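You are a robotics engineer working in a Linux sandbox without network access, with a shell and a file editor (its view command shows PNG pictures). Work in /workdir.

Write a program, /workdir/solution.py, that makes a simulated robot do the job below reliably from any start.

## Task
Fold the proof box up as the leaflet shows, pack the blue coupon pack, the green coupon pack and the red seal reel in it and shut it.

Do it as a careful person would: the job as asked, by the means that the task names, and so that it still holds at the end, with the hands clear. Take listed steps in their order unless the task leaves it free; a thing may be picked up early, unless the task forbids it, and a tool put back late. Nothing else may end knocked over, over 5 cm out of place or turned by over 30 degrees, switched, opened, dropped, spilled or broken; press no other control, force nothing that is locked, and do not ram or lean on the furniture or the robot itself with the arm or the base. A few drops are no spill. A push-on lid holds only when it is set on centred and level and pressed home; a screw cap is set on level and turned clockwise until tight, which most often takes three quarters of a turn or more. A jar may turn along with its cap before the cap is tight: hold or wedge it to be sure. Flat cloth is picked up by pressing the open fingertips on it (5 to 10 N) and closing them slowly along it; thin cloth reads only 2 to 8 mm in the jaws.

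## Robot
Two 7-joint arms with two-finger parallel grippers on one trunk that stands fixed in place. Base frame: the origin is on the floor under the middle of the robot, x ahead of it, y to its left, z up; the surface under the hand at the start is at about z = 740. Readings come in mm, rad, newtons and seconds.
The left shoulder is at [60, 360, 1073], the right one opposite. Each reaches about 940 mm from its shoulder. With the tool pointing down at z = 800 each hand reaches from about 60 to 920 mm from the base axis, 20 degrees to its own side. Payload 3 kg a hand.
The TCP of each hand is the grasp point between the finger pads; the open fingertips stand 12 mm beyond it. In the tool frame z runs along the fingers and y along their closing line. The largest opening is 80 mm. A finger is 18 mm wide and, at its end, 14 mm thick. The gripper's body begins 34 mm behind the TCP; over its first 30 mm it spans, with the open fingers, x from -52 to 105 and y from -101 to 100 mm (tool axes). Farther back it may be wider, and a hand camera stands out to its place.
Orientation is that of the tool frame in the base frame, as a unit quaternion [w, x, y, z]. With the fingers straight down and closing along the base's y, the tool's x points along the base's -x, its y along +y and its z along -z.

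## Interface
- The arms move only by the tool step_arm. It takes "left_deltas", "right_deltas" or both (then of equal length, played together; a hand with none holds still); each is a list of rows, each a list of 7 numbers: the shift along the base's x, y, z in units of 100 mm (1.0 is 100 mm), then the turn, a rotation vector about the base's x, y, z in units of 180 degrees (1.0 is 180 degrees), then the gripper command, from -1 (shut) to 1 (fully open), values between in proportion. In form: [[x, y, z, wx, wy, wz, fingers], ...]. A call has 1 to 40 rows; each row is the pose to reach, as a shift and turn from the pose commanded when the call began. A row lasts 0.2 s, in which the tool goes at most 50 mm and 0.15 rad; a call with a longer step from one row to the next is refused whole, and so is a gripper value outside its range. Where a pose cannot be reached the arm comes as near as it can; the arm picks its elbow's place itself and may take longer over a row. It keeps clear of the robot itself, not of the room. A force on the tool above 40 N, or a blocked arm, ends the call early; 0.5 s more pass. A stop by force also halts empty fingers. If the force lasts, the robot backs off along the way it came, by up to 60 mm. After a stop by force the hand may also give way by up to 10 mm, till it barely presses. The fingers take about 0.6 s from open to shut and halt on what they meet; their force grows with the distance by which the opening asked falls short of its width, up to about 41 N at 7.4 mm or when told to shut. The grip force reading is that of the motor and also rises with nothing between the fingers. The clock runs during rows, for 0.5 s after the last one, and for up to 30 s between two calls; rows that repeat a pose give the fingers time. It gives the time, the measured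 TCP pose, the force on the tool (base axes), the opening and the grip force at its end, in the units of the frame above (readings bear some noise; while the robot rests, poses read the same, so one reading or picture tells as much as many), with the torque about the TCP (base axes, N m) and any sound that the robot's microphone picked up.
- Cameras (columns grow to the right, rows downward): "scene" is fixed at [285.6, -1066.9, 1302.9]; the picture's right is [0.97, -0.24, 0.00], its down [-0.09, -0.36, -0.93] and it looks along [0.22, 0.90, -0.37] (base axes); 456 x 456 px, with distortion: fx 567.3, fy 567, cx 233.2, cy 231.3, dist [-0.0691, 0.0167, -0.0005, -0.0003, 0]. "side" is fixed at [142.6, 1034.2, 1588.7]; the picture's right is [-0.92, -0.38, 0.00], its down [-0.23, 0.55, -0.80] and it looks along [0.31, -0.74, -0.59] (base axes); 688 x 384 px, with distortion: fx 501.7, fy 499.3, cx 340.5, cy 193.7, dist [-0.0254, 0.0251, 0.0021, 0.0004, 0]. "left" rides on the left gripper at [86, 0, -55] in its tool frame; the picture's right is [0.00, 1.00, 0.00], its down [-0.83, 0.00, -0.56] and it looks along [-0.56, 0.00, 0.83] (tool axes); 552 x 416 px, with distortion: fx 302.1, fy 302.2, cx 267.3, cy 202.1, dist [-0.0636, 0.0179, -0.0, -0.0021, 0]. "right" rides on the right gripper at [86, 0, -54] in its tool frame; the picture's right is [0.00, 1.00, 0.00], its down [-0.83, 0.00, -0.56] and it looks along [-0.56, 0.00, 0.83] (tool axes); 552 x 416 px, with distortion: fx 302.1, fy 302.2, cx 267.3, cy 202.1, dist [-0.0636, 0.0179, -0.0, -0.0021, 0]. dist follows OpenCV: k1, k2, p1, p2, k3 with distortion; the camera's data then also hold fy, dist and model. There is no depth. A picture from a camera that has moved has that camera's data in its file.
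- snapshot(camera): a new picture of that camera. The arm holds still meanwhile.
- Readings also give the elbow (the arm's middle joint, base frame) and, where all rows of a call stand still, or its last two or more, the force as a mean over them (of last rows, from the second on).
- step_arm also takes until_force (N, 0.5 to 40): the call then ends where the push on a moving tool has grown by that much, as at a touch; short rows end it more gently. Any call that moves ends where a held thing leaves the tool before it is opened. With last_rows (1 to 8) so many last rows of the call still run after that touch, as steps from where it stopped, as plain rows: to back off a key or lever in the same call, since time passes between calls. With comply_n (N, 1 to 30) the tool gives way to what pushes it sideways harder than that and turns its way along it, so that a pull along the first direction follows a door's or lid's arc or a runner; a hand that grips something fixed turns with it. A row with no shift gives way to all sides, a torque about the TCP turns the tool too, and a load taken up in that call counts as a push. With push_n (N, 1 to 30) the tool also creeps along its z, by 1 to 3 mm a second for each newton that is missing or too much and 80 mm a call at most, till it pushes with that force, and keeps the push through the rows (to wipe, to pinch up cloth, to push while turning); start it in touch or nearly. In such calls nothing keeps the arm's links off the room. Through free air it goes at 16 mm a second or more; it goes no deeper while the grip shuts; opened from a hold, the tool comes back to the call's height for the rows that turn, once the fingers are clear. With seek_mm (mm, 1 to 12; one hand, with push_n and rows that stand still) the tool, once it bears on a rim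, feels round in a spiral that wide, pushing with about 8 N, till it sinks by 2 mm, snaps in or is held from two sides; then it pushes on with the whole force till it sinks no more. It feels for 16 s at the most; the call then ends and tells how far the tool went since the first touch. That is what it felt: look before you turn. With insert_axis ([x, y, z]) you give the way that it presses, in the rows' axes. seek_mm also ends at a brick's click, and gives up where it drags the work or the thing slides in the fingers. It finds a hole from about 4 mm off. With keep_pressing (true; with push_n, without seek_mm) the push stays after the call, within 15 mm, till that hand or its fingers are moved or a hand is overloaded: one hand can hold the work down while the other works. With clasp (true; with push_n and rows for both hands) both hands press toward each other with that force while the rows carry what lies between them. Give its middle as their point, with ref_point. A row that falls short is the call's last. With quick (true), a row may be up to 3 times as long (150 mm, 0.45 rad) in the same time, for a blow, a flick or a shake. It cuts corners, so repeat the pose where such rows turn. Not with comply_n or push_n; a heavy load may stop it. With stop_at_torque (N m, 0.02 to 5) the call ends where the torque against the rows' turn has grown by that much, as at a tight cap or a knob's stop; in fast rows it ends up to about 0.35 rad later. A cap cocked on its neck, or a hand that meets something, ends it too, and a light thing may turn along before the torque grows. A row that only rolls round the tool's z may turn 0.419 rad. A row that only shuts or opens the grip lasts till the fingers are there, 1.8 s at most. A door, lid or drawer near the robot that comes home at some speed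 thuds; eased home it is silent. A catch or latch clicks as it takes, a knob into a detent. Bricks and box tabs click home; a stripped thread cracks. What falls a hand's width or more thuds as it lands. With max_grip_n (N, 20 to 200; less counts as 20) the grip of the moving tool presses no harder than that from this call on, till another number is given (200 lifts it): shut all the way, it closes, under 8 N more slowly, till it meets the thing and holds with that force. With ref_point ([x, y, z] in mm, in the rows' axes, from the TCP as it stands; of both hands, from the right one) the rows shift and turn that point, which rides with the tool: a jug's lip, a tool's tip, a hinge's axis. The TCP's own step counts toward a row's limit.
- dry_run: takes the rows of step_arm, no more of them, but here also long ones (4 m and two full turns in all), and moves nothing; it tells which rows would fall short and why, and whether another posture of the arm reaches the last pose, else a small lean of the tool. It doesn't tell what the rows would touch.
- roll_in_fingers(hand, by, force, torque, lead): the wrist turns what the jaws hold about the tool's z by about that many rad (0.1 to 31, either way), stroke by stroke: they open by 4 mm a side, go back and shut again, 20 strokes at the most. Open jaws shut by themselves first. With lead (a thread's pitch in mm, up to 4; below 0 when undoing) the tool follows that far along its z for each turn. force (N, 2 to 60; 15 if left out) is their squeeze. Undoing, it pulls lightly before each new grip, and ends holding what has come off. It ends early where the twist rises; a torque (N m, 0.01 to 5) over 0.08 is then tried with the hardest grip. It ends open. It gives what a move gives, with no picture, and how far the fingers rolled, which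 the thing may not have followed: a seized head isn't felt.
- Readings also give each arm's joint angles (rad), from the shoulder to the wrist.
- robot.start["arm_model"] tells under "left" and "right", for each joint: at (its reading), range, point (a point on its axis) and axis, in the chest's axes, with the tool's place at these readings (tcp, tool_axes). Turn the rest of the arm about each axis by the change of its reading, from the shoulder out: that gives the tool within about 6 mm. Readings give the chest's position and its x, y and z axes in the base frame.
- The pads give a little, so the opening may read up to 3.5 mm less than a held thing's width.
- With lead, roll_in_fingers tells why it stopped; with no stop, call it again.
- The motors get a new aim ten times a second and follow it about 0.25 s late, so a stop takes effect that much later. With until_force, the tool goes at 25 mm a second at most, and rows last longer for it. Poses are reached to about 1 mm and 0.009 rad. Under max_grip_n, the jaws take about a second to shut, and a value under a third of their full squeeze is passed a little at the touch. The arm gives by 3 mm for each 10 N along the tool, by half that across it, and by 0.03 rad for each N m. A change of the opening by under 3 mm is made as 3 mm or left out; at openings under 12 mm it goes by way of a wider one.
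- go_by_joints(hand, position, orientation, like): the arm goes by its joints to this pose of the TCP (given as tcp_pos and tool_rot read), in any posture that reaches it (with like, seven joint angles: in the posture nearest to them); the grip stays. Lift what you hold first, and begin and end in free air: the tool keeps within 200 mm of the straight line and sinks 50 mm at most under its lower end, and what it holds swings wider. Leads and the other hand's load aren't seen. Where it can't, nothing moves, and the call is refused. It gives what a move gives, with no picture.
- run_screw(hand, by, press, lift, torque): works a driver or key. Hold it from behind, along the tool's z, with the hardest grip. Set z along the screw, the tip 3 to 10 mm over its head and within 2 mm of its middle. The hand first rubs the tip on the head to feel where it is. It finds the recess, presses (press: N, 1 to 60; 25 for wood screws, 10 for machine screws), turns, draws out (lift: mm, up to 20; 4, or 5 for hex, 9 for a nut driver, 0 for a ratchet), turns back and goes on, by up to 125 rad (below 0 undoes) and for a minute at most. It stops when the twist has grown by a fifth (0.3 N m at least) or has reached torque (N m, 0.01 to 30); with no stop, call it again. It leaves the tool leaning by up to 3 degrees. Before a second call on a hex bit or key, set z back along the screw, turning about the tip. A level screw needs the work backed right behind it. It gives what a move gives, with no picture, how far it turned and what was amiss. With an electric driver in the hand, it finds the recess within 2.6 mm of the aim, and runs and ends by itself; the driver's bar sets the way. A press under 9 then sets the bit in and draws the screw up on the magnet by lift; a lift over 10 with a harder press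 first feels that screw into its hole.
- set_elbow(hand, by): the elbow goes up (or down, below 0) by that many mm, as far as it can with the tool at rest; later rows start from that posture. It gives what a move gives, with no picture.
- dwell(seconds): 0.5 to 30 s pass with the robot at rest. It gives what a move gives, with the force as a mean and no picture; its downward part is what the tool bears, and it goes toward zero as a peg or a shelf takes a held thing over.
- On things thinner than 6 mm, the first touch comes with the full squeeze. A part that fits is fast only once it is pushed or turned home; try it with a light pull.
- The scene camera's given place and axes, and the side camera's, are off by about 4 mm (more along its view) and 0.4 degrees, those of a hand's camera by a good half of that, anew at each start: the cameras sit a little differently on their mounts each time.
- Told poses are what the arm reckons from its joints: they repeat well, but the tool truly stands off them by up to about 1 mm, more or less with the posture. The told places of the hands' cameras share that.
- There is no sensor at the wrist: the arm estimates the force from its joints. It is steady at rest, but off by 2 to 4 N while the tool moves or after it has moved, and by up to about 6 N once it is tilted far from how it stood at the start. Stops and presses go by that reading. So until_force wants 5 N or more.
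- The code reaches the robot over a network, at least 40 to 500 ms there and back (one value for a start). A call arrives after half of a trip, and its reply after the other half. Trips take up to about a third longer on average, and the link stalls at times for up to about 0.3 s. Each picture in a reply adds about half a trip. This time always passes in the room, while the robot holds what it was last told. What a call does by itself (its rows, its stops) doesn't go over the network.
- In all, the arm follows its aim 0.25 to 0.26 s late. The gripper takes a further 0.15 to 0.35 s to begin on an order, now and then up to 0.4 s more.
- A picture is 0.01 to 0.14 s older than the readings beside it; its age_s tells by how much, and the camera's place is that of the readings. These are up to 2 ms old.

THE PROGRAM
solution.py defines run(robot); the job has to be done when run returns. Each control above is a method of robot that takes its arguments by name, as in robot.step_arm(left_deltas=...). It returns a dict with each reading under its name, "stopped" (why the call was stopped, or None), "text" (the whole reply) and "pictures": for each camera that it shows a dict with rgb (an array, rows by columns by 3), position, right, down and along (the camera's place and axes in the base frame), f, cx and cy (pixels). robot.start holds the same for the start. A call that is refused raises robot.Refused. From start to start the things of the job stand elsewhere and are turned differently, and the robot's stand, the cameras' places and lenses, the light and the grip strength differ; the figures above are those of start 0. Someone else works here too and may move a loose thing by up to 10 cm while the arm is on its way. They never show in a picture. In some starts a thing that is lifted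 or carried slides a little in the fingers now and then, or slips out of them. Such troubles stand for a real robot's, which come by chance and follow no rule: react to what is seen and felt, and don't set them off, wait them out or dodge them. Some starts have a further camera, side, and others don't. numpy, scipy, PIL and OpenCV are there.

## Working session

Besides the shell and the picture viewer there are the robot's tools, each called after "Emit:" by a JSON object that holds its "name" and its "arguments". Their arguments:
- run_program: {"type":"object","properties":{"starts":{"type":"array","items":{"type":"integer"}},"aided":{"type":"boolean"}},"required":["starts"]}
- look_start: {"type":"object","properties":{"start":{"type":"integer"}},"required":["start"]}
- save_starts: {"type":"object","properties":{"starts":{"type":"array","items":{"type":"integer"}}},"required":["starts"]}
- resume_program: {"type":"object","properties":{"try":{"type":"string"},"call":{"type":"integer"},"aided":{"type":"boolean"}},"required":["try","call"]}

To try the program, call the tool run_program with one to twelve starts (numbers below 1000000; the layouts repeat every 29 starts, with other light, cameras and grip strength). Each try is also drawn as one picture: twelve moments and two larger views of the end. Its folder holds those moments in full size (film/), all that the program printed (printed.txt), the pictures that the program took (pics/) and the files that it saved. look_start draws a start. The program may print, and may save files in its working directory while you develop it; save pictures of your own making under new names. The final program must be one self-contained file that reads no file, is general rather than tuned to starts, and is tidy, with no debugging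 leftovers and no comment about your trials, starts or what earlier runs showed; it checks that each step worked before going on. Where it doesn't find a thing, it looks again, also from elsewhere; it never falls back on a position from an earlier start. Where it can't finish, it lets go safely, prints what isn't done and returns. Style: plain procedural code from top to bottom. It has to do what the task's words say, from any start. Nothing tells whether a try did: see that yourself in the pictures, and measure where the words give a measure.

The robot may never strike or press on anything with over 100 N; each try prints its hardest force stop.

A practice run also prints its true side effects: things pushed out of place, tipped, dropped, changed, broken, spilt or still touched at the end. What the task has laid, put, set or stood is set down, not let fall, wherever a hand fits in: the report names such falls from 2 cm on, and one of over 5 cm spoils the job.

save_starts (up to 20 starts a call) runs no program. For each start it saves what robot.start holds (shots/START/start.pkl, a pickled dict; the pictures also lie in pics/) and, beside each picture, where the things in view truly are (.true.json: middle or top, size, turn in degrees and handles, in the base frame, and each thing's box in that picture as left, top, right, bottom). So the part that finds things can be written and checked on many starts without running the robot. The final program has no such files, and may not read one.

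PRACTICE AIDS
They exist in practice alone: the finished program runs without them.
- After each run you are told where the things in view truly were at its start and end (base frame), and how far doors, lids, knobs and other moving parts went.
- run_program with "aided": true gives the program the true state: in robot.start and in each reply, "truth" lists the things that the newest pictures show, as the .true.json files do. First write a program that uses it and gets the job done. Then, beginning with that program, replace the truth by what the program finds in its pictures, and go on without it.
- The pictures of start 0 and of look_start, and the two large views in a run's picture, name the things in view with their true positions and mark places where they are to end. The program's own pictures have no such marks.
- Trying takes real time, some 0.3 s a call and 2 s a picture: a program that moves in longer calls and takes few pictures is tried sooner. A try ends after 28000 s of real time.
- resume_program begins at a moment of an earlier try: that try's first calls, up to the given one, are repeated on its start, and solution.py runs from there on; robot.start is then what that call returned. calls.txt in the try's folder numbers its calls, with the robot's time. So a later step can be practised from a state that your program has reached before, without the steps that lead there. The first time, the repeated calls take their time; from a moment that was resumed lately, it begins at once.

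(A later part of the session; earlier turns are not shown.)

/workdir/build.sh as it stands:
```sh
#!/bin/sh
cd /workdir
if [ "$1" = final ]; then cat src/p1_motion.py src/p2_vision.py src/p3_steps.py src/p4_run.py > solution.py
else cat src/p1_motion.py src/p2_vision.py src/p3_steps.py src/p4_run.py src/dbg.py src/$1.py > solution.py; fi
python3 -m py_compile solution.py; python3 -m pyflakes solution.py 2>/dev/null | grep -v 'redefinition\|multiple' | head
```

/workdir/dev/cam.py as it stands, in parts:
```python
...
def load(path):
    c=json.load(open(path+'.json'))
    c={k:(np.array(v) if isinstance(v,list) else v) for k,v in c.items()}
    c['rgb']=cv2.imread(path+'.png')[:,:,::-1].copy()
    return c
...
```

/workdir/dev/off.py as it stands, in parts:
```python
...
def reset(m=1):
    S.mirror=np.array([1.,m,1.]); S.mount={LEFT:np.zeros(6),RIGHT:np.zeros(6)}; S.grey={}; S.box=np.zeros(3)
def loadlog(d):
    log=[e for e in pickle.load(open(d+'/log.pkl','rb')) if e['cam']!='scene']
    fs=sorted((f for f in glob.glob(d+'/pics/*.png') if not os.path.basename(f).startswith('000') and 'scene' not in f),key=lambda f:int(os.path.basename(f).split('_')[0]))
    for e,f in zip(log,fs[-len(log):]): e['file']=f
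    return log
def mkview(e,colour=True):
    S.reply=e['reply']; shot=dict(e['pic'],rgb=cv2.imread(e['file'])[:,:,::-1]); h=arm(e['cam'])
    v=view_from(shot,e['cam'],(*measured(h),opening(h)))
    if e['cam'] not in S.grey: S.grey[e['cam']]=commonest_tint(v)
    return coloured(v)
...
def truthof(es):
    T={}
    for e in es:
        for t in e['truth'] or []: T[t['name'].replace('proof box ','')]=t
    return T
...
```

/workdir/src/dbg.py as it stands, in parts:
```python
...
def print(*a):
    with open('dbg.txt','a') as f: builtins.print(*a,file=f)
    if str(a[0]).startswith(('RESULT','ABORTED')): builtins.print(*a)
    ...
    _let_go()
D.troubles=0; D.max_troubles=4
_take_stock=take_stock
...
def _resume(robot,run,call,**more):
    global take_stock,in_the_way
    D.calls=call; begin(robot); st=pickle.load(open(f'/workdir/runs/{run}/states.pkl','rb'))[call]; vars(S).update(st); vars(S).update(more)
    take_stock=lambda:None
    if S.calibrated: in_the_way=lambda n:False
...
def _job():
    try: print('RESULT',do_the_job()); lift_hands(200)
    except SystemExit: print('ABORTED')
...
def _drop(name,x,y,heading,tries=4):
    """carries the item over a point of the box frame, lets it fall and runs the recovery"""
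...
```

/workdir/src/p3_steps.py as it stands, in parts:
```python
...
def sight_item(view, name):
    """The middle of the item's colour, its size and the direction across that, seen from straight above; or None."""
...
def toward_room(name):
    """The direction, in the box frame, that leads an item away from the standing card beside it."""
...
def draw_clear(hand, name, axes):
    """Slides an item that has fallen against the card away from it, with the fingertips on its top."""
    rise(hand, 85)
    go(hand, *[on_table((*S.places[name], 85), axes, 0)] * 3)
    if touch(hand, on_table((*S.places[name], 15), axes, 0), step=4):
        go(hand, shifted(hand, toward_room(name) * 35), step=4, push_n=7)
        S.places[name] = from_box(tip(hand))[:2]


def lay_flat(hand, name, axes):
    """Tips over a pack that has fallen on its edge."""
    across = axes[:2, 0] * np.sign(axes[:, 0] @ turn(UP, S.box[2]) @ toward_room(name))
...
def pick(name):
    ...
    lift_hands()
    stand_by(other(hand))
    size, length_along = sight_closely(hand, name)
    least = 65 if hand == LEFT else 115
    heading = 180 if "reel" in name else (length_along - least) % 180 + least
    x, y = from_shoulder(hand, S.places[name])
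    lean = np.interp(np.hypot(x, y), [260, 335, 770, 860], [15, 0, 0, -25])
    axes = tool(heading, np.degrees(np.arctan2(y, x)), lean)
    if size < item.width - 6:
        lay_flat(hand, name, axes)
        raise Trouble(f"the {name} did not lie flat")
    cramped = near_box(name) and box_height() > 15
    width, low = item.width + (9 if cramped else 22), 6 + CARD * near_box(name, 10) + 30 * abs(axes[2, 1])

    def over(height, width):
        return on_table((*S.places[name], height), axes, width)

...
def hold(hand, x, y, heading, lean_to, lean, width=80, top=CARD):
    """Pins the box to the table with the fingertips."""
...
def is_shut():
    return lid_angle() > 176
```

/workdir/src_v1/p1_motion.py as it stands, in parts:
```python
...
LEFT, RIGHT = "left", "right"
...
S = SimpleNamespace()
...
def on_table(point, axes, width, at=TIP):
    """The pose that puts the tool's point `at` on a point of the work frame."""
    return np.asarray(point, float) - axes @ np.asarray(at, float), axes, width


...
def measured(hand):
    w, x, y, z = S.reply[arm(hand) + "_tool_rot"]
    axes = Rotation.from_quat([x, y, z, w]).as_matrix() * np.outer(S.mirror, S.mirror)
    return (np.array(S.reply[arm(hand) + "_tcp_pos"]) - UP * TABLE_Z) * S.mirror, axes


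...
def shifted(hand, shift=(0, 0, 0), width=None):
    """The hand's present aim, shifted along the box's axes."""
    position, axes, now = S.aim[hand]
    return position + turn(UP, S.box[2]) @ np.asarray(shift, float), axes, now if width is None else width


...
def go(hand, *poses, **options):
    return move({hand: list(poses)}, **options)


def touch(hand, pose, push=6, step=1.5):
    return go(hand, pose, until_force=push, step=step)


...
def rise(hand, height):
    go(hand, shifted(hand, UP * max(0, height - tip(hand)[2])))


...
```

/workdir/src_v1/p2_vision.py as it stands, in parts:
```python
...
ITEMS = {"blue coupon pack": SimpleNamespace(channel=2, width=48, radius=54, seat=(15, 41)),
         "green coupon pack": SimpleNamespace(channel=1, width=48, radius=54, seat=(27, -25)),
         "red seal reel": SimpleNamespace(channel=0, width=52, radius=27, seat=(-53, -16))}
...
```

```bash
cd /workdir; cat > dev/t_size.py <<'E'
exec(open('/workdir/dev/off.py').read())
res={n:[] for n in ITEMS}
for r in (105,106,110,112,113,114):
  for d in sorted(glob.glob(f'/workdir/runs/{r}_*')):
    log=loadlog(d); st=pickle.load(open(d+'/states.pkl','rb')); last=st[max(st)]
    for e in log:
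        if 'sight_closely' not in e['who']: continue
        reset(e['mirror']); S.mount=last['mount']; S.grey=dict(last['grey'])
        v=mkview(e); T=truthof([e])
        for n in ITEMS:
            if n in T and np.linalg.norm(np.array(T[n]['centre'][:2])*S.mirror[:2]-v.position[:2])<13:
                S.places={n:v.position[:2].copy()}; f=sight_item(v,n)
                res[n].append((round(f[1],1) if f else -1,T[n].get('tilt'),os.path.basename(d)))
for n,l in res.items():
    l.sort(); print(n,len(l),l[:9],l[-3:])
E
python3 dev/t_size.py
```

```text
blue coupon pack 146 [(34.0, 90, '114_start83'), (34.0, 90, '114_start83'), (34.8, 90, '114_start83'), (34.8, 90, '114_start83'), (35.2, 90, '114_start83'), (48.0, 0, '105_start19'), (48.0, 0, '105_start19'), (48.0, 0, '105_start2'), (48.0, 0, '105_start20')] [(60.6, 7, '113_start83'), (60.7, 7, '113_start83'), (61.4, 6, '114_start83')]
green coupon pack 92 [(47.0, 0, '105_start19'), (47.0, 0, '105_start19'), (47.0, 0, '105_start19'), (47.0, 0, '105_start20'), (48.0, 0, '105_start0'), (48.0, 0, '105_start2'), (48.0, 0, '105_start26'), (48.0, 0, '105_start27'), (48.0, 0, '105_start4')] [(49.0, 0, '110_start76'), (49.1, 0, '105_start6'), (49.1, 0, '110_start69')]
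red seal reel 94 [(50.0, 0, '105_start0'), (50.0, 0, '105_start1'), (50.0, 0, '105_start1'), (50.0, 0, '105_start26'), (50.0, 0, '105_start26'), (50.0, 0, '105_start27'), (50.0, 0, '105_start27'), (50.0, 0, '105_start4'), (50.0, 0, '105_start5')] [(53.0, 0, '110_start85'), (54.0, 0, '110_start71'), (54.0, 0, '110_start76')]
```

```bash
cd /workdir; sed -i 's/if size < item.width - 6:/if size < 42:/' src/p3_steps.py; cat > src/t3.py <<'E'
def run(robot):
    _resume(robot,'110_start83',373)
    for a in ((-80,220,95),(80,210,90),(10,297,160),(-91,20,170),(0,-50,180),(-40,300,200)):
        if not _drop("blue coupon pack",*a,tries=6): return
    _job()
E
./build.sh t3
```

```text
(no output)
```

Emit:
{"name": "resume_program", "arguments": {"try": "runs/110_start83", "call": 373, "aided": true}}

```text
start 83: the program ran to its end; ended at 1552 s after 714 calls; force stops 9, the hardest at 40 N; side effects: none; picture: runs/115_start83/film.png
truly, at the start (base frame, mm): proof box middle [434.0, -100.0, 741.0], turned -10.0 degrees; blue coupon pack middle [366.0, 428.0, 750.0], turned -10.0 degrees; proof box inside top [435.0, -98.0, 743.0], turned -10.0 degrees; green coupon pack middle [599.0, 350.0, 750.0], turned -179.0 degrees; red seal reel middle [557.0, -405.0, 751.0], turned 161.0 degrees; proof box right side middle [548.0, -120.0, 741.0], turned to 0.0 degrees (shut 90.0, open 0.0); proof box lid flap middle [490.0, 212.0, 741.0], turned to 0.0 degrees (shut 90.0, open 0.0); proof box right lid wing middle [577.0, 97.0, 741.0], turned to 0.0 degrees (shut 90.0, open 0.0); proof box right front ear middle [528.0, -231.0, 741.0], turned to -0.0 degrees (shut 90.0, open 0.0); proof box lid middle [472.0, 113.0, 741.0], turned to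 0.0 degrees (shut 90.0, open 0.0); leaflet middle [775.0, 12.0, 873.0], turned -83.0 degrees; proof box right back ear middle [567.0, -12.0, 741.0], turned to 0.0 degrees (shut 90.0, open 0.0); proof box front wall middle [415.0, -209.0, 741.0], turned to -0.0 degrees (shut 90.0, open 0.0); proof box wall top middle [410.0, -236.0, 741.0], turned to -0.0 degrees (shut 90.0, open 0.0); proof box inner wall middle [405.0, -262.0, 741.0], turned to 0.0 degrees (shut 90.0, open 0.0); proof box back wall middle [454.0, 9.0, 741.0], turned to -0.0 degrees (shut 90.0, open 0.0)
truly, at the end (base frame, mm): proof box middle [476.0, -57.0, 741.0], turned 2.0 degrees; blue coupon pack middle [490.0, -38.0, 753.0], turned 2.0 degrees; proof box inside top [476.0, -56.0, 743.0], turned 2.0 degrees; green coupon pack middle [504.0, -87.0, 763.0], turned -178.0 degrees; red seal reel middle [420.0, -75.0, 754.0], turned 166.0 degrees; proof box wall top middle [479.0, -141.0, 789.0], turned to 91.7 degrees (shut 90.0, open 0.0); proof box lid middle [476.0, -50.0, 789.0], turned to 92.7 degrees (shut 90.0, open 0.0); proof box lid flap middle [479.0, -133.0, 770.0], turned to 86.9 degrees (shut 90.0, open 0.0); proof box inner wall middle [479.0, -137.0, 766.0], turned to 87.5 degrees (shut 90.0, open 0.0); proof box front wall middle [479.0, -144.0, 766.0], turned to 89.4 degrees (shut 90.0, open 0.0); proof box right lid wing middle [563.0, -50.0, 771.0], turned to 88.8 degrees (shut 90.0, open 0.0); proof box right side middle [568.0, -54.0, 766.0], turned to 89.4 degrees (shut 90.0, open 0.0); proof box left lid wing middle [388.0, -56.0, 771.0], turned to 87.7 degrees (shut 90.0, open 0.0); proof box left side middle [384.0, -61.0, 766.0], turned to 89.4 degrees (shut 90.0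, open 0.0); proof box back wall middle [473.0, 30.0, 766.0], turned to 87.3 degrees (shut 90.0, open 0.0); proof box left back ear middle [408.0, 24.0, 766.0], turned to 89.4 degrees (shut 90.0, open 0.0)
truly, parts that move: proof box right side turns from 90 (shut) to 0 (open) degrees: 0 at the start, 0 to 89.4 on the way, 89.4 at the end; proof box lid flap turns from 90 (shut) to 0 (open) degrees: 0 at the start, 0 to 118.9 on the way, 86.9 at the end; proof box right lid wing turns from 90 (shut) to 0 (open) degrees: 0 at the start, 0 to 89.7 on the way, 88.8 at the end; proof box right front ear turns from 90 (shut) to 0 (open) degrees: -0 at the start, -0 to 89.7 on the way, 89.6 at the end; proof box lid turns from 90 (shut) to 0 (open) degrees: 0 at the start, 0 to 92.7 on the way, 92.7 at the end; proof box right back ear turns from 90 (shut) to 0 (open) degrees: 0 at the start, 0 to 92.9 on the way, 89.4 at the end; proof box front wall turns from 90 (shut) to 0 (open) degrees: -0 at the start, -0 to 89.9 on the way, 89.4 at the end; proof box wall top turns from 90 (shut) to 0 (open) degrees: -0 at the start, -0 to 91.7 on the way, 91.7 at the end
RESULT None
```

```bash
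cd /workdir; d=$(ls -d runs/* | tail -1); echo $d; grep "DROP\|^[a-z ]*: \|limit\|  propped" $d/dbg.txt | cut -c1-200; tail -8 $d/dbg.txt | cut -c1-200
```

```text
runs/115_start83
DROP blue at (-80, 220, 95) -> pic 6 [-50.6 241.4  27. ] {'yaw': -86.0, 'tilt': 90}
pack blue coupon pack: the blue coupon pack did not lie flat
DROPPED True [17.5 42.5 13. ] {'yaw': 1.0, 'tilt': 180} fw=89 iw=88 llw=86 ls=89 lid=4 lf=67 rbe=93 rfe=90 rlw=90 rs=89 wt=91
DROP blue at (80, 210, 90) -> pic 34 [ 64.7 220.2  27. ] {'yaw': -93.0, 'tilt': 90}
pack blue coupon pack: the blue coupon pack did not lie flat
DROPPED True [16.3 42.4 13. ] {'yaw': 0.0, 'tilt': 0} fw=89 iw=88 llw=86 ls=89 lid=4 lf=67 rbe=93 rfe=90 rlw=89 rs=89 wt=91
DROP blue at (10, 297, 160) -> pic 61 [-11.3 262.4  13. ] {'yaw': -1.0, 'tilt': 0}
DROPPED True [14.2 39.8 13. ] {'yaw': -1.0, 'tilt': 0} fw=89 iw=88 llw=86 ls=89 lid=4 lf=54 rbe=93 rfe=90 rlw=89 rs=89 wt=91
DROP blue at (-91, 20, 170) -> pic 82 [-122.1   16.7   38. ] {'yaw': 0.0, 'tilt': 40}
  propped 17 38.0
DROPPED True [13.7 40.9 13. ] {'yaw': 1.0, 'tilt': 0} fw=89 iw=88 llw=86 ls=89 lid=4 lf=54 rbe=93 rfe=90 rlw=89 rs=89 wt=91
DROP blue at (0, -50, 180) -> pic 111 [ -1.1 -49.9  13. ] {'yaw': 1.0, 'tilt': 0}
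pack blue coupon pack: the fingers did not get round the blue coupon pack
  #754 [1079] pack/pick/draw_clear stopped in row 3 (right hand): the force on the tool passed its limit at 40 N (the readings are from ('r', [471.0, -136.0, 776.0], [-0.8, 1.4, -1.2])
pack blue coupon pack: stopped in row 3 (right hand): the force on the tool passed its limit at 40 N (the readings are from after the stop); the commanded pose is now the measured one
  #777 [1109] pack/pick/draw_clear stopped in row 4 (right hand): the force on the tool passed its limit at 40 N (the readings are from ('r', [470.0, -131.0, 776.0], [-1.1, 1.2, 1.2])
pack blue coupon pack: stopped in row 4 (right hand): the force on the tool passed its limit at 40 N (the readings are from after the stop); the commanded pose is now the measured one
  #802 [1141] pack/pick/draw_clear stopped in row 4 (right hand): the force on the tool passed its limit at 40 N (the readings are from ('r', [472.0, -133.0, 776.0], [0.8, 0.9, -0.5])
pack blue coupon pack: stopped in row 4 (right hand): the force on the tool passed its limit at 40 N (the readings are from after the stop); the commanded pose is now the measured one
  #827 [1174] pack/pick/draw_clear stopped in row 5 (right hand): the force on the tool passed its limit at 40 N (the readings are from ('r', [474.0, -125.0, 776.0], [1.3, 0.8, -0.5])
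pack blue coupon pack: stopped in row 5 (right hand): the force on the tool passed its limit at 40 N (the readings are from after the stop); the commanded pose is now the measured one
DROPPED True [13.3 42.  13. ] {'yaw': -1.0, 'tilt': 0} fw=89 iw=88 llw=86 ls=89 lid=6 lf=54 rbe=93 rfe=90 rlw=89 rs=89 wt=91
DROP blue at (-40, 300, 200) -> pic 162 [-34.6 259.3  13. ] {'yaw': 4.0, 'tilt': 0}
DROPPED True [13.6 43.2 13. ] {'yaw': 2.0, 'tilt': 0} fw=89 iw=88 llw=86 ls=89 lid=4 lf=54 rbe=93 rfe=90 rlw=89 rs=89 wt=91
  #926 [1301] do_the_job/persist/slide_box stopped in row 6 (right hand): the force on the tool passed its limit at 40 N (the readings are from ('l', [467.0, 188.0, 776.0], [-0.9, -0.4, 1.7]) ('r', [4
slide box: stopped in row 6 (right hand): the force on the tool passed its limit at 40 N (the readings are from after the stop); the commanded pose is now the measured one
  #936 [1314] do_the_job/persist/slide_box stopped in row 7 (right hand): the force on the tool passed its limit at 40 N (the readings are from ('l', [467.0, 198.0, 773.0], [-0.6, -0.3, 3.4]) ('r', [4
slide box: stopped in row 7 (right hand): the force on the tool passed its limit at 40 N (the readings are from after the stop); the commanded pose is now the measured one
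  #946 [1327] do_the_job/persist/slide_box stopped in row 7 (right hand): the force on the tool passed its limit at 40 N (the readings are from ('l', [467.0, 207.0, 775.0], [-1.7, -0.5, 1.9]) ('r', [4
slide box: stopped in row 7 (right hand): the force on the tool passed its limit at 40 N (the readings are from after the stop); the commanded pose is now the measured one
  #956 [1339] do_the_job/persist/slide_box stopped in row 7 (right hand): the force on the tool passed its limit at 40 N (the readings are from ('l', [468.0, 216.0, 774.0], [-1.5, -1.0, 0.6]) ('r', [4
slide box: stopped in row 7 (right hand): the force on the tool passed its limit at 40 N (the readings are from after the stop); the commanded pose is now the measured one
  #966 [1351] do_the_job/persist/slide_box stopped in row 7 (right hand): the force on the tool passed its limit at 40 N (the readings are from ('l', [468.0, 224.0, 774.0], [-1.3, 0.3, 1.6]) ('r', [47
slide box: stopped in row 7 (right hand): the force on the tool passed its limit at 40 N (the readings are from after the stop); the commanded pose is now the measured one
#1022 pack: [475.5 -58.3   1.6] err [-0.2  0.9  0.2] | bw=0 lid=4 flap=69 nw=87 fw=90 | TRUE 
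  #1025 sight red  [ 557.7 -403. ] 0 size 50 err (array([0.7, 2. ]), 751, 19)
  #1038 sight red  [418.1 -74.7] 36 size 56 err (array([-1.9,  1.3]), 764, 59)
#1042 pack: [475.7 -58.1   1.6] err [-0.1  1.   0.2] | bw=0 lid=4 flap=69 nw=87 fw=90 | TRUE 
  #1065 back_wall_seen 55 true 52.5 15.8
  #1068 back_wall_seen 80 true 81.2 21.0
#1087 shut: [475.4 -56.6   2. ] err [-0.4  0.8 -0.1] | bw=87 lid=89 flap=90 nw=87 fw=90 | TRUE bw=87 lbe=89 llw=88 lid=93 lf=87
RESULT None
```

```bash
cd /workdir; python3 - <<'E'
p='src/p3_steps.py'; s=open(p).read()
def rep(a,b):
    global s
    assert s.count(a)==1,(a,s.count(a)); s=s.replace(a,b)
rep('''    rise(hand, 85)
    go(hand, *[on_table((*S.places[name], 85), axes, 0)] * 3)
    if touch(hand, on_table((*S.places[name], 15), axes, 0), step=4):
        go(hand, shifted(hand, toward_room(name) * 35), step=4, push_n=7)
''','''    rise(hand, 85)
    go(hand, *[on_table((*S.places[name], 85), axes, 0)] * 3)
    if touch(hand, on_table((*S.places[name], 15), axes, 0), step=4):
        if hand == LEFT:
            hold(RIGHT, 0, -85, 270, 270, 40, top=51)
        else:
            hold(LEFT, 0, 280, 90, 90, 20)
        go(hand, shifted(hand, toward_room(name) * 35), step=3, push_n=6)
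''')
open(p,'w').write(s)
E
cat > src/t3.py <<'E'
def run(robot):
    _resume(robot,'110_start83',373)
    for a in ((0,-50,180),(56,220,90),(62,0,90),(-58,200,90),(-116,220,90)):
        if not _drop("blue coupon pack",*a,tries=6): return
    for a in ((-60,-50,180),(0,-88,180),(0,-120,180)):
        if not _drop("red seal reel",*a,tries=6): return
E
./build.sh t3
```

```text
(no output)
```

Emit:
{"name": "resume_program", "arguments": {"try": "runs/110_start83", "call": 373, "aided": true}}

```text
start 83: the program ran to its end; ended at 1522 s after 706 calls; force stops 0; side effects: proof reel was dropped, not set down; red seal reel was let fall 6 cm into its place; picture: runs/116_start83/film.png
truly, at the start (base frame, mm): proof box middle [434.0, -100.0, 741.0], turned -10.0 degrees; blue coupon pack middle [366.0, 428.0, 750.0], turned -10.0 degrees; proof box inside top [435.0, -98.0, 743.0], turned -10.0 degrees; green coupon pack middle [599.0, 350.0, 750.0], turned -179.0 degrees; red seal reel middle [557.0, -405.0, 751.0], turned 161.0 degrees; proof box right side middle [548.0, -120.0, 741.0], turned to 0.0 degrees (shut 90.0, open 0.0); proof box lid flap middle [490.0, 212.0, 741.0], turned to 0.0 degrees (shut 90.0, open 0.0); proof box right lid wing middle [577.0, 97.0, 741.0], turned to 0.0 degrees (shut 90.0, open 0.0); proof box right front ear middle [528.0, -231.0, 741.0], turned to -0.0 degrees (shut 90.0, open 0.0); proof box lid middle [472.0, 113.0, 741.0], turned to 0.0 degrees (shut 90.0, open 0.0); leaflet middle [775.0, 12.0, 873.0], turned -83.0 degrees; proof box right back ear middle [567.0, -12.0, 741.0], turned to 0.0 degrees (shut 90.0, open 0.0); proof box front wall middle [415.0, -209.0, 741.0], turned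 to -0.0 degrees (shut 90.0, open 0.0); proof box wall top middle [410.0, -236.0, 741.0], turned to -0.0 degrees (shut 90.0, open 0.0); proof box inner wall middle [405.0, -262.0, 741.0], turned to 0.0 degrees (shut 90.0, open 0.0); proof box back wall middle [454.0, 9.0, 741.0], turned to -0.0 degrees (shut 90.0, open 0.0)
truly, at the end (base frame, mm): proof box middle [468.0, -138.0, 741.0], turned 0.0 degrees; blue coupon pack middle [483.0, -92.0, 753.0], turned 179.0 degrees; proof box inside top [468.0, -136.0, 743.0], turned 0.0 degrees; green coupon pack middle [599.0, 350.0, 750.0], turned -179.0 degrees; red seal reel middle [508.0, -245.0, 764.0], turned 179.0 degrees; proof box wall top middle [469.0, -221.0, 789.0], turned to 92.6 degrees (shut 90.0, open 0.0); proof box inner wall middle [469.0, -217.0, 766.0], turned to 86.5 degrees (shut 90.0, open 0.0); proof box front wall middle [469.0, -225.0, 766.0], turned to 89.4 degrees (shut 90.0, open 0.0); proof box lid flap middle [467.0, 165.0, 778.0], turned to 66.8 degrees (shut 90.0, open 0.0); proof box right lid wing middle [555.0, 80.0, 770.0], turned to 87.4 degrees (shut 90.0, open 0.0); proof box right front ear middle [531.0, -221.0, 766.0], turned to 89.6 degrees (shut 90.0, open 0.0); proof box lid middle [468.0, 78.0, 751.0], turned to 4.4 degrees (shut 90.0, open 0.0); proof box right side middle [560.0, -137.0, 766.0], turned to 89.5 degrees (shut 90.0, open 0.0); proof box left lid wing middle [380.0, 79.0, 770.0], turned to 87.2 degrees (shut 90.0, open 0.0); proof box left side middle [377.0, -138.0, 766.0], turned to 89.5 degrees (shut 90.0, open 0.0); proof box right back ear middle [533.0, -56.0, 766.0], turned to 92.8 degrees (shut 90.0, open 0.0)
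truly, parts that move: proof box right side turns from 90 (shut) to 0 (open) degrees: 0 at the start, 0 to 89.5 on the way, 89.5 at the end; proof box lid flap turns from 90 (shut) to 0 (open) degrees: 0 at the start, 0 to 67.5 on the way, 66.8 at the end; proof box right lid wing turns from 90 (shut) to 0 (open) degrees: 0 at the start, 0 to 89.7 on the way, 87.4 at the end; proof box right front ear turns from 90 (shut) to 0 (open) degrees: -0 at the start, -0 to 89.6 on the way, 89.6 at the end; proof box lid turns from 90 (shut) to 0 (open) degrees: 0 at the start, -0.1 to 4.7 on the way, 4.4 at the end; proof box right back ear turns from 90 (shut) to 0 (open) degrees: 0 at the start, 0 to 92.9 on the way, 92.8 at the end; proof box front wall turns from 90 (shut) to 0 (open) degrees: -0 at the start, -0 to 89.6 on the way, 89.4 at the end; proof box wall top turns from 90 (shut) to 0 (open) degrees: -0 at the start, -0 to 92.6 on the way, 92.6 at the end
```

```bash
cd /workdir; d=$(ls -d runs/* | tail -1); echo $d; grep "DROP\|^[a-z ]*: \|limit\|  propped" $d/dbg.txt | cut -c1-150; grep "^#" $d/dbg.txt | awk '{print $3,$4,$5,$6}' | sed -n '1~4p' | tr '\n' ';'
```

```text
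runs/116_start83
DROP blue at (0, -50, 180) -> pic 6 [  1.2 -49.9  13. ] {'yaw': 0.0, 'tilt': 0}
pack blue coupon pack: the fingers did not get round the blue coupon pack
DROPPED True [13.6 41.  13. ] {'yaw': 0.0, 'tilt': 0} fw=89 iw=88 llw=88 ls=89 lid=3 lf=68 rbe=93 rfe=90 rlw=90 rs=89 wt=91
DROP blue at (56, 220, 90) -> pic 33 [ 55.4 220.9  13. ] {'yaw': -90.0, 'tilt': 0}
pack blue coupon pack: the fingers did not get round the blue coupon pack
DROPPED True [16.4 40.1 13. ] {'yaw': 1.0, 'tilt': 0} fw=89 iw=88 llw=88 ls=89 lid=3 lf=67 rbe=93 rfe=90 rlw=88 rs=89 wt=91
DROP blue at (62, 0, 90) -> pic 60 [61.1  1.1 13. ] {'yaw': -89.0, 'tilt': 0}
pack blue coupon pack: the fingers did not get round the blue coupon pack
DROPPED True [12.7 42.2 13. ] {'yaw': -180.0, 'tilt': 0} fw=89 iw=88 llw=88 ls=89 lid=3 lf=67 rbe=93 rfe=90 rlw=87 rs=89 wt=91
DROP blue at (-58, 200, 90) -> pic 87 [-58.6 206.4  13. ] {'yaw': 90.0, 'tilt': 0}
pack blue coupon pack: the fingers did not get round the blue coupon pack
DROPPED True [16.7 40.5 13. ] {'yaw': 179.0, 'tilt': 0} fw=89 iw=88 llw=88 ls=89 lid=3 lf=67 rbe=93 rfe=90 rlw=87 rs=89 wt=91
DROP blue at (-116, 220, 90) -> pic 114 [-116.2  221.6   10. ] {'yaw': 90.0, 'tilt': 0}
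pack blue coupon pack: the fingers did not get round the blue coupon pack
DROPPED True [15.3 43.  13. ] {'yaw': -180.0, 'tilt': 0} fw=89 iw=87 llw=87 ls=90 lid=4 lf=67 rbe=93 rfe=90 rlw=87 rs=90 wt=92
DROP red  at (-60, -50, 180) -> pic 141 [-59.9 -48.9  14. ] {'yaw': 160.0, 'tilt': 0}
  propped 1 14.0
pack red seal reel: the fingers did not get round the red seal reel
DROPPED True [-52.2 -10.2  14. ] {'yaw': 157.0, 'tilt': 0} fw=89 iw=86 llw=87 ls=90 lid=4 lf=67 rbe=93 rfe=90 rlw=87 rs=90 wt=93
DROP red  at (0, -88, 180) -> pic 168 [  -0.8 -106.4   24. ] {'yaw': -180.0, 'tilt': 90}
pack red seal reel: the red seal reel did not lie flat
pack red seal reel: the red seal reel is not where it was
pack red seal reel: the red seal reel is not where it was
pack red seal reel: the red seal reel is not where it was
pack red seal reel: the red seal reel is not where it was
pack red seal reel: the red seal reel is not where it was
DROPPED False [  39.4 -108.3   24. ] {'yaw': 179.0, 'tilt': 90} fw=89 iw=86 llw=87 ls=90 lid=4 lf=67 rbe=93 rfe=90 rlw=87 rs=90 wt=93
[ 464.6 -119.1 0.2];[ 466.3 -118.4 0.2];[ 466.9 -117. 0.2];[ 466.9 -122.3 0.2];[ 468.2 -122. 0.2];[ 468.9 -121.3 0.3];[ 468.4 -125.5 0.1];[ 469.1 -131.1 0.3];[ 468.5 -133. -0.6];[ 468.1 -137.6 0.4];[ 468. -136.9 0.3];[ 468.3 -136.9 0.3];[ 468.3 -136.9 0.3];
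```

```bash
cd /workdir; python3 - <<'E'
import pickle,glob,numpy as np
out=[]
for d in sorted(glob.glob('/workdir/runs/1[01][0567]_*')):
    try: st=pickle.load(open(d+'/states.pkl','rb'))
    except Exception: continue
    l=[round(s['angles']['back wall']+s['angles']['lid'],1) for k,s in sorted(st.items()) if s['angles']['back wall']+s['angles']['lid']>140]
    out.append((d[-7:].split('t')[-1],[float(x) for x in l],st[max(st)]['surveys']))
print(out)
E
```

```text
[('4', [173.4], 2), ('0', [176.3], 1), ('1', [177.2], 1), ('19', [176.9], 1), ('2', [176.9], 2), ('20', [176.0, 176.1], 1), ('26', [177.2], 1), ('27', [176.5], 3), ('4', [176.6], 2), ('5', [176.3], 1), ('6', [176.3], 1), ('8', [176.8], 1), ('9', [175.9, 175.9, 176.0], 1), ('32', [177.5], 1), ('39', [176.7], 2), ('40', [], 1), ('41', [176.5], 1), ('43', [176.4], 1), ('44', [176.6], 1), ('46', [], 1), ('50', [176.3], 1), ('51', [176.8], 2), ('52', [176.7], 1), ('53', [177.1], 1), ('57', [176.8], 2), ('38', [], 3), ('40', [176.1], 1), ('46', [176.8], 1), ('55', [176.8], 1), ('38', [176.1], 1), ('61', [177.6], 1), ('65', [176.6], 1), ('68', [176.4], 2), ('69', [176.1], 1), ('71', [176.2], 1), ('73', [176.7], 1), ('74', [176.5], 1), ('76', [176.7], 1), ('78', [176.6], 1), ('83', [176.4], 1), ('85', [176.3], 1), ('83', [176.4], 7), ('83', [], 12)]
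```

```bash
cd /workdir; grep -H "shut: \[" runs/09*/dbg.txt runs/10[0-4]*/dbg.txt | sed 's/\[.*\] |//; s/dbg.txt//' | cut -c6-140
```

```text
090_start27/:#581 shut:  bw=85 lid=92 flap=90 nw=90 fw=86 | TRUE bw=87 lid=93 lf=87
091_start13/:#475 shut:  bw=88 lid=88 flap=90 nw=90 fw=92 | TRUE lid=93 lf=87
091_start16/:#481 shut:  bw=88 lid=89 flap=90 nw=91 fw=91 | TRUE lid=93 lf=87
091_start18/:#463 shut:  bw=87 lid=89 flap=90 nw=90 fw=91 | TRUE lid=92 lf=87
091_start25/:#443 shut:  bw=85 lid=91 flap=90 nw=89 fw=89 | TRUE lid=93 lf=87
091_start3/:#441 shut:  bw=86 lid=91 flap=90 nw=89 fw=90 | TRUE lid=93 lf=87
091_start7/:#433 shut:  bw=87 lid=89 flap=90 nw=90 fw=91 | TRUE lid=92 lf=87
101_start4/:#499 shut:  bw=85 lid=60 flap=45 nw=91 fw=91 | TRUE bw=45 fw=89 iw=90 lbe=88 llw=89 ls=89 lid=21 lf=68 rbe=88 rlw=90 wt=89
102_start4/:#502 shut:  bw=45 lid=22 flap=70 nw=91 fw=98 | TRUE fw=89 iw=90 lfe=90 llw=89 ls=89 lid=21 lf=68 rfe=90 rlw=90 rs=89 wt=89
103_start4/:#562 shut:  bw=88 lid=89 flap=90 nw=91 fw=92 | TRUE bw=87 lid=93 lf=87
104_start4/:#489 shut:  bw=87 lid=89 flap=68 nw=91 fw=91 | TRUE bw=87 fw=89 iw=89 llw=89 ls=89 lid=93 lf=87 rbe=89 rlw=89 rs=89 wt=90
```

```bash
cd /workdir; sed -i 's/return lid_angle() > 176/return lid_angle() > 175/' src/p3_steps.py; sed -i 's/D.troubles=0; D.max_troubles=4/D.troubles=0; D.max_troubles=9/' src/dbg.py; ./build.sh t2; cat > dev/sum.sh <<'E'
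#!/bin/sh
# summary of troubles in a run
for d in /workdir/runs/$1_*; do echo "== $(basename $d) $(tail -1 $d/dbg.txt | cut -c1-80)"; grep "thud\|limit\|out of reach\|^[a-z ]*: [a-z]" $d/dbg.txt | grep -v "^stock" | sed 's/(the readings are from//; s/the commanded pose is now the measured.*//; s/the force on the tool passed its//' | cut -c1-150; grep "^#" $d/dbg.txt | grep -v "pack\|persist\|slide\|stock\|calib" | awk '{print $2}' | sed 's,/.*,,; s/://' | uniq -c | awk '($1>1 && $2!~/side|wing/) || $1>2 {print "   repeated:",$0}'; done
E
chmod +x dev/sum.sh
```

```text
(no output)
```

Emit:
{"name": "run_program", "arguments": {"starts": [116,117,118,119,120,121,122,123,124,125,126,127], "aided": true}}

```text
start 116: the program ran to its end; ended at 780 s after 485 calls; force stops 0; side effects: none; picture: runs/117_start116/film.png
truly, at the start (base frame, mm): proof box middle [574.0, 47.0, 741.0], turned -25.0 degrees; blue coupon pack middle [465.0, 379.0, 750.0], turned 57.0 degrees; proof box inside top [574.0, 48.0, 743.0], turned -25.0 degrees; green coupon pack middle [727.0, 391.0, 750.0], turned 135.0 degrees; red seal reel middle [532.0, -254.0, 751.0], turned -31.0 degrees; proof box inner wall middle [504.0, -103.0, 741.0], turned to 0.0 degrees (shut 90.0, open 0.0); proof box wall top middle [515.0, -78.0, 741.0], turned to -0.0 degrees (shut 90.0, open 0.0); proof box left back ear middle [516.0, 195.0, 741.0], turned to 0.0 degrees (shut 90.0, open 0.0); proof box left lid wing middle [571.0, 290.0, 741.0], turned to 0.0 degrees (shut 90.0, open 0.0); proof box front wall middle [527.0, -54.0, 741.0], turned to -0.0 degrees (shut 90.0, open 0.0); proof box right front ear middle [630.0, -104.0, 741.0], turned to -0.0 degrees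 (shut 90.0, open 0.0); proof box left front ear middle [421.0, -6.0, 741.0], turned to -0.0 degrees (shut 90.0, open 0.0); proof box left side middle [469.0, 96.0, 741.0], turned to 0.0 degrees (shut 90.0, open 0.0); proof box lid middle [666.0, 242.0, 741.0], turned to 0.0 degrees (shut 90.0, open 0.0); proof box back wall middle [621.0, 147.0, 741.0], turned to -0.0 degrees (shut 90.0, open 0.0); proof box right side middle [678.0, -3.0, 741.0], turned to 0.0 degrees (shut 90.0, open 0.0)
truly, at the end (base frame, mm): proof box middle [561.0, -110.0, 741.0], turned 0.0 degrees; blue coupon pack middle [575.0, -67.0, 753.0], turned 0.0 degrees; proof box inside top [561.0, -109.0, 743.0], turned 0.0 degrees; green coupon pack middle [588.0, -137.0, 753.0], turned 180.0 degrees; red seal reel middle [507.0, -129.0, 754.0], turned -29.0 degrees; proof box wall top middle [562.0, -194.0, 790.0], turned to 88.9 degrees (shut 90.0, open 0.0); proof box lid middle [561.0, -103.0, 790.0], turned to 92.6 degrees (shut 90.0, open 0.0); proof box lid flap middle [562.0, -185.0, 770.0], turned to 86.9 degrees (shut 90.0, open 0.0); proof box inner wall middle [562.0, -190.0, 766.0], turned to 90.3 degrees (shut 90.0, open 0.0); proof box front wall middle [562.0, -197.0, 766.0], turned to 89.4 degrees (shut 90.0, open 0.0); proof box right front ear middle [624.0, -193.0, 766.0], turned to 89.6 degrees (shut 90.0, open 0.0); proof box left front ear middle [499.0, -194.0, 766.0], turned to 89.6 degrees (shut 90.0, open 0.0); proof box right lid wing middle [649.0, -106.0, 771.0], turned to 88.8 degrees (shut 90.0, open 0.0); proof box right side middle [653.0, -110.0, 766.0], turned to 89.2 degrees (shut 90.0, open 0.0); proof box left lid wing middle [474.0, -107.0, 771.0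], turned to 88.1 degrees (shut 90.0, open 0.0); proof box left side middle [470.0, -111.0, 766.0], turned to 89.2 degrees (shut 90.0, open 0.0)
truly, parts that move: proof box inner wall turns from 90 (shut) to 0 (open) degrees: 0 at the start, 0 to 107.7 on the way, 90.3 at the end; proof box wall top turns from 90 (shut) to 0 (open) degrees: -0 at the start, -0 to 97.2 on the way, 88.9 at the end; proof box left back ear turns from 90 (shut) to 0 (open) degrees: 0 at the start, -23.4 to 162.9 on the way, 89.4 at the end; proof box left lid wing turns from 90 (shut) to 0 (open) degrees: 0 at the start, 0 to 150.6 on the way, 88.1 at the end; proof box front wall turns from 90 (shut) to 0 (open) degrees: -0 at the start, -0 to 91.3 on the way, 89.4 at the end; proof box right front ear turns from 90 (shut) to 0 (open) degrees: -0 at the start, -27 to 144.4 on the way, 89.6 at the end; proof box left front ear turns from 90 (shut) to 0 (open) degrees: -0 at the start, -23.4 to 143.7 on the way, 89.6 at the end; proof box left side turns from 90 (shut) to 0 (open) degrees: 0 at the start, 0 to 144.5 on the way, 89.2 at the end
RESULT None

start 117: the program ran to its end; ended at 849 s after 479 calls; force stops 0; side effects: none; picture: runs/117_start117/film.png
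truly, at the start (base frame, mm): proof box middle [389.0, 32.0, 741.0], turned 3.0 degrees; blue coupon pack middle [322.0, 469.0, 750.0], turned -134.0 degrees; proof box inside top [389.0, 34.0, 743.0], turned 3.0 degrees; green coupon pack middle [633.0, 329.0, 750.0], turned 9.0 degrees; red seal reel middle [572.0, -326.0, 751.0], turned 156.0 degrees; proof box right front ear middle [511.0, -73.0, 741.0], turned to -0.0 degrees (shut 90.0, open 0.0); proof box lid flap middle [372.0, 349.0, 741.0], turned to 0.0 degrees (shut 90.0, open 0.0); proof box inner wall middle [398.0, -132.0, 741.0], turned to 0.0 degrees (shut 90.0, open 0.0); proof box wall top middle [397.0, -106.0, 741.0], turned to -0.0 degrees (shut 90.0, open 0.0); proof box front wall middle [395.0, -78.0, 741.0], turned to -0.0 degrees (shut 90.0, open 0.0); proof box lid middle [377.0, 248.0, 741.0], turned to 0.0 degrees (shut 90.0, open 0.0); proof box right lid wing middle [482.0, 257.0, 741.0], turned to 0.0 degrees (shut 90.0, open 0.0); proof box right side middle [505.0, 39.0, 741.0], turned to 0.0 degrees (shut 90.0, open 0.0); proof box left lid wing middle [272.0, 246.0, 741.0], turned to 0.0 degrees (shut 90.0, open 0.0); leaflet middle [756.0, 55.0, 873.0], turned -99.0 degrees; proof box back wall middle [383.0, 143.0, 741.0], turned to -0.0 degrees (shut 90.0, open 0.0)
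truly, at the end (base frame, mm): proof box middle [439.0, -111.0, 741.0], turned 0.0 degrees; blue coupon pack middle [453.0, -68.0, 753.0], turned -179.0 degrees; proof box inside top [439.0, -109.0, 743.0], turned 0.0 degrees; green coupon pack middle [465.0, -139.0, 753.0], turned 0.0 degrees; red seal reel middle [387.0, -131.0, 754.0], turned 157.0 degrees; proof box wall top middle [439.0, -194.0, 790.0], turned to 89.2 degrees (shut 90.0, open 0.0); proof box lid middle [439.0, -104.0, 789.0], turned to 92.7 degrees (shut 90.0, open 0.0); proof box lid flap middle [439.0, -186.0, 770.0], turned to 86.9 degrees (shut 90.0, open 0.0); proof box inner wall middle [439.0, -190.0, 766.0], turned to 89.9 degrees (shut 90.0, open 0.0); proof box front wall middle [439.0, -198.0, 766.0], turned to 89.4 degrees (shut 90.0, open 0.0); proof box right front ear middle [502.0, -194.0, 766.0], turned to 89.6 degrees (shut 90.0, open 0.0); proof box right lid wing middle [526.0, -107.0, 771.0], turned to 89.0 degrees (shut 90.0, open 0.0); proof box left front ear middle [376.0, -194.0, 766.0], turned to 89.6 degrees (shut 90.0, open 0.0); proof box right side middle [531.0, -111.0, 766.0], turned to 89.2 degrees (shut 90.0, open 0.0); proof box left lid wing middle [352.0, -107.0, 771.0], turned to 88.7 degrees (shut 90.0, open 0.0); proof box left side middle [347.0, -111.0, 766.0], turned to 89.2 degrees (shut 90.0, open 0.0)
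truly, parts that move: proof box right front ear turns from 90 (shut) to 0 (open) degrees: -0 at the start, -27.7 to 142.2 on the way, 89.6 at the end; proof box lid flap turns from 90 (shut) to 0 (open) degrees: 0 at the start, 0 to 119.7 on the way, 86.9 at the end; proof box inner wall turns from 90 (shut) to 0 (open) degrees: 0 at the start, 0 to 107.6 on the way, 89.9 at the end; proof box wall top turns from 90 (shut) to 0 (open) degrees: -0 at the start, -0 to 97.3 on the way, 89.2 at the end; proof box front wall turns from 90 (shut) to 0 (open) degrees: -0 at the start, -0 to 91.8 on the way, 89.4 at the end; proof box lid turns from 90 (shut) to 0 (open) degrees: 0 at the start, -0.1 to 92.7 on the way, 92.7 at the end; proof box right lid wing turns from 90 (shut) to 0 (open) degrees: 0 at the start, 0 to 151.9 on the way, 89 at the end; proof box right side turns from 90 (shut) to 0 (open) degrees: 0 at the start, 0 to 146.1 on the way, 89.2 at the end
RESULT None

start 118: the program ran to its end; ended at 728 s after 440 calls; force stops 0; side effects: none; picture: runs/117_start118/film.png
truly, at the start (base frame, mm): proof box middle [470.0, -186.0, 741.0], turned -17.0 degrees; blue coupon pack middle [452.0, 267.0, 750.0], turned -103.0 degrees; proof box inside top [470.0, -185.0, 743.0], turned -17.0 degrees; green coupon pack middle [488.0, 413.0, 750.0], turned 143.0 degrees; red seal reel middle [588.0, -457.0, 751.0], turned 93.0 degrees; proof box front wall middle [438.0, -293.0, 741.0], turned to -0.0 degrees (shut 90.0, open 0.0); proof box wall top middle [430.0, -319.0, 741.0], turned to -0.0 degrees (shut 90.0, open 0.0); proof box right front ear middle [548.0, -327.0, 741.0], turned to -0.0 degrees (shut 90.0, open 0.0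); proof box right side middle [581.0, -220.0, 741.0], turned to 0.0 degrees (shut 90.0, open 0.0); proof box inner wall middle [422.0, -345.0, 741.0], turned to 0.0 degrees (shut 90.0, open 0.0); proof box left front ear middle [327.0, -261.0, 741.0], turned to -0.0 degrees (shut 90.0, open 0.0); proof box left side middle [359.0, -153.0, 741.0], turned to 0.0 degrees (shut 90.0, open 0.0); proof box lid flap middle [561.0, 117.0, 741.0], turned to 0.0 degrees (shut 90.0, open 0.0); proof box back wall middle [502.0, -80.0, 741.0], turned to -0.0 degrees (shut 90.0, open 0.0); proof box right lid wing middle [634.0, -7.0, 741.0], turned to 0.0 degrees (shut 90.0, open 0.0); proof box right back ear middle [612.0, -114.0, 741.0], turned to 0.0 degrees (shut 90.0, open 0.0)
truly, at the end (base frame, mm): proof box middle [505.0, -109.0, 741.0], turned 0.0 degrees; proof box inside top [505.0, -108.0, 743.0], turned 0.0 degrees; green coupon pack middle [532.0, -136.0, 753.0], turned 179.0 degrees; red seal reel middle [451.0, -127.0, 754.0], turned 93.0 degrees; proof box wall top middle [505.0, -193.0, 790.0], turned to 89.3 degrees (shut 90.0, open 0.0); proof box lid middle [505.0, -102.0, 789.0], turned to 92.7 degrees (shut 90.0, open 0.0); proof box lid flap middle [505.0, -185.0, 770.0], turned to 86.9 degrees (shut 90.0, open 0.0); proof box inner wall middle [505.0, -189.0, 766.0], turned to 89.9 degrees (shut 90.0, open 0.0); proof box front wall middle [505.0, -196.0, 766.0], turned to 89.4 degrees (shut 90.0, open 0.0); proof box right front ear middle [567.0, -193.0, 766.0], turned to 89.6 degrees (shut 90.0, open 0.0); proof box right lid wing middle [593.0, -106.0, 771.0], turned to 88.8 degrees (shut 90.0, open 0.0); proof box left front ear middle [442.0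, -192.0, 766.0], turned to 89.6 degrees (shut 90.0, open 0.0); proof box right side middle [597.0, -110.0, 766.0], turned to 89.2 degrees (shut 90.0, open 0.0); proof box left lid wing middle [418.0, -105.0, 771.0], turned to 88.3 degrees (shut 90.0, open 0.0); proof box left side middle [413.0, -109.0, 766.0], turned to 89.2 degrees (shut 90.0, open 0.0); proof box back wall middle [506.0, -22.0, 766.0], turned to 87.3 degrees (shut 90.0, open 0.0)
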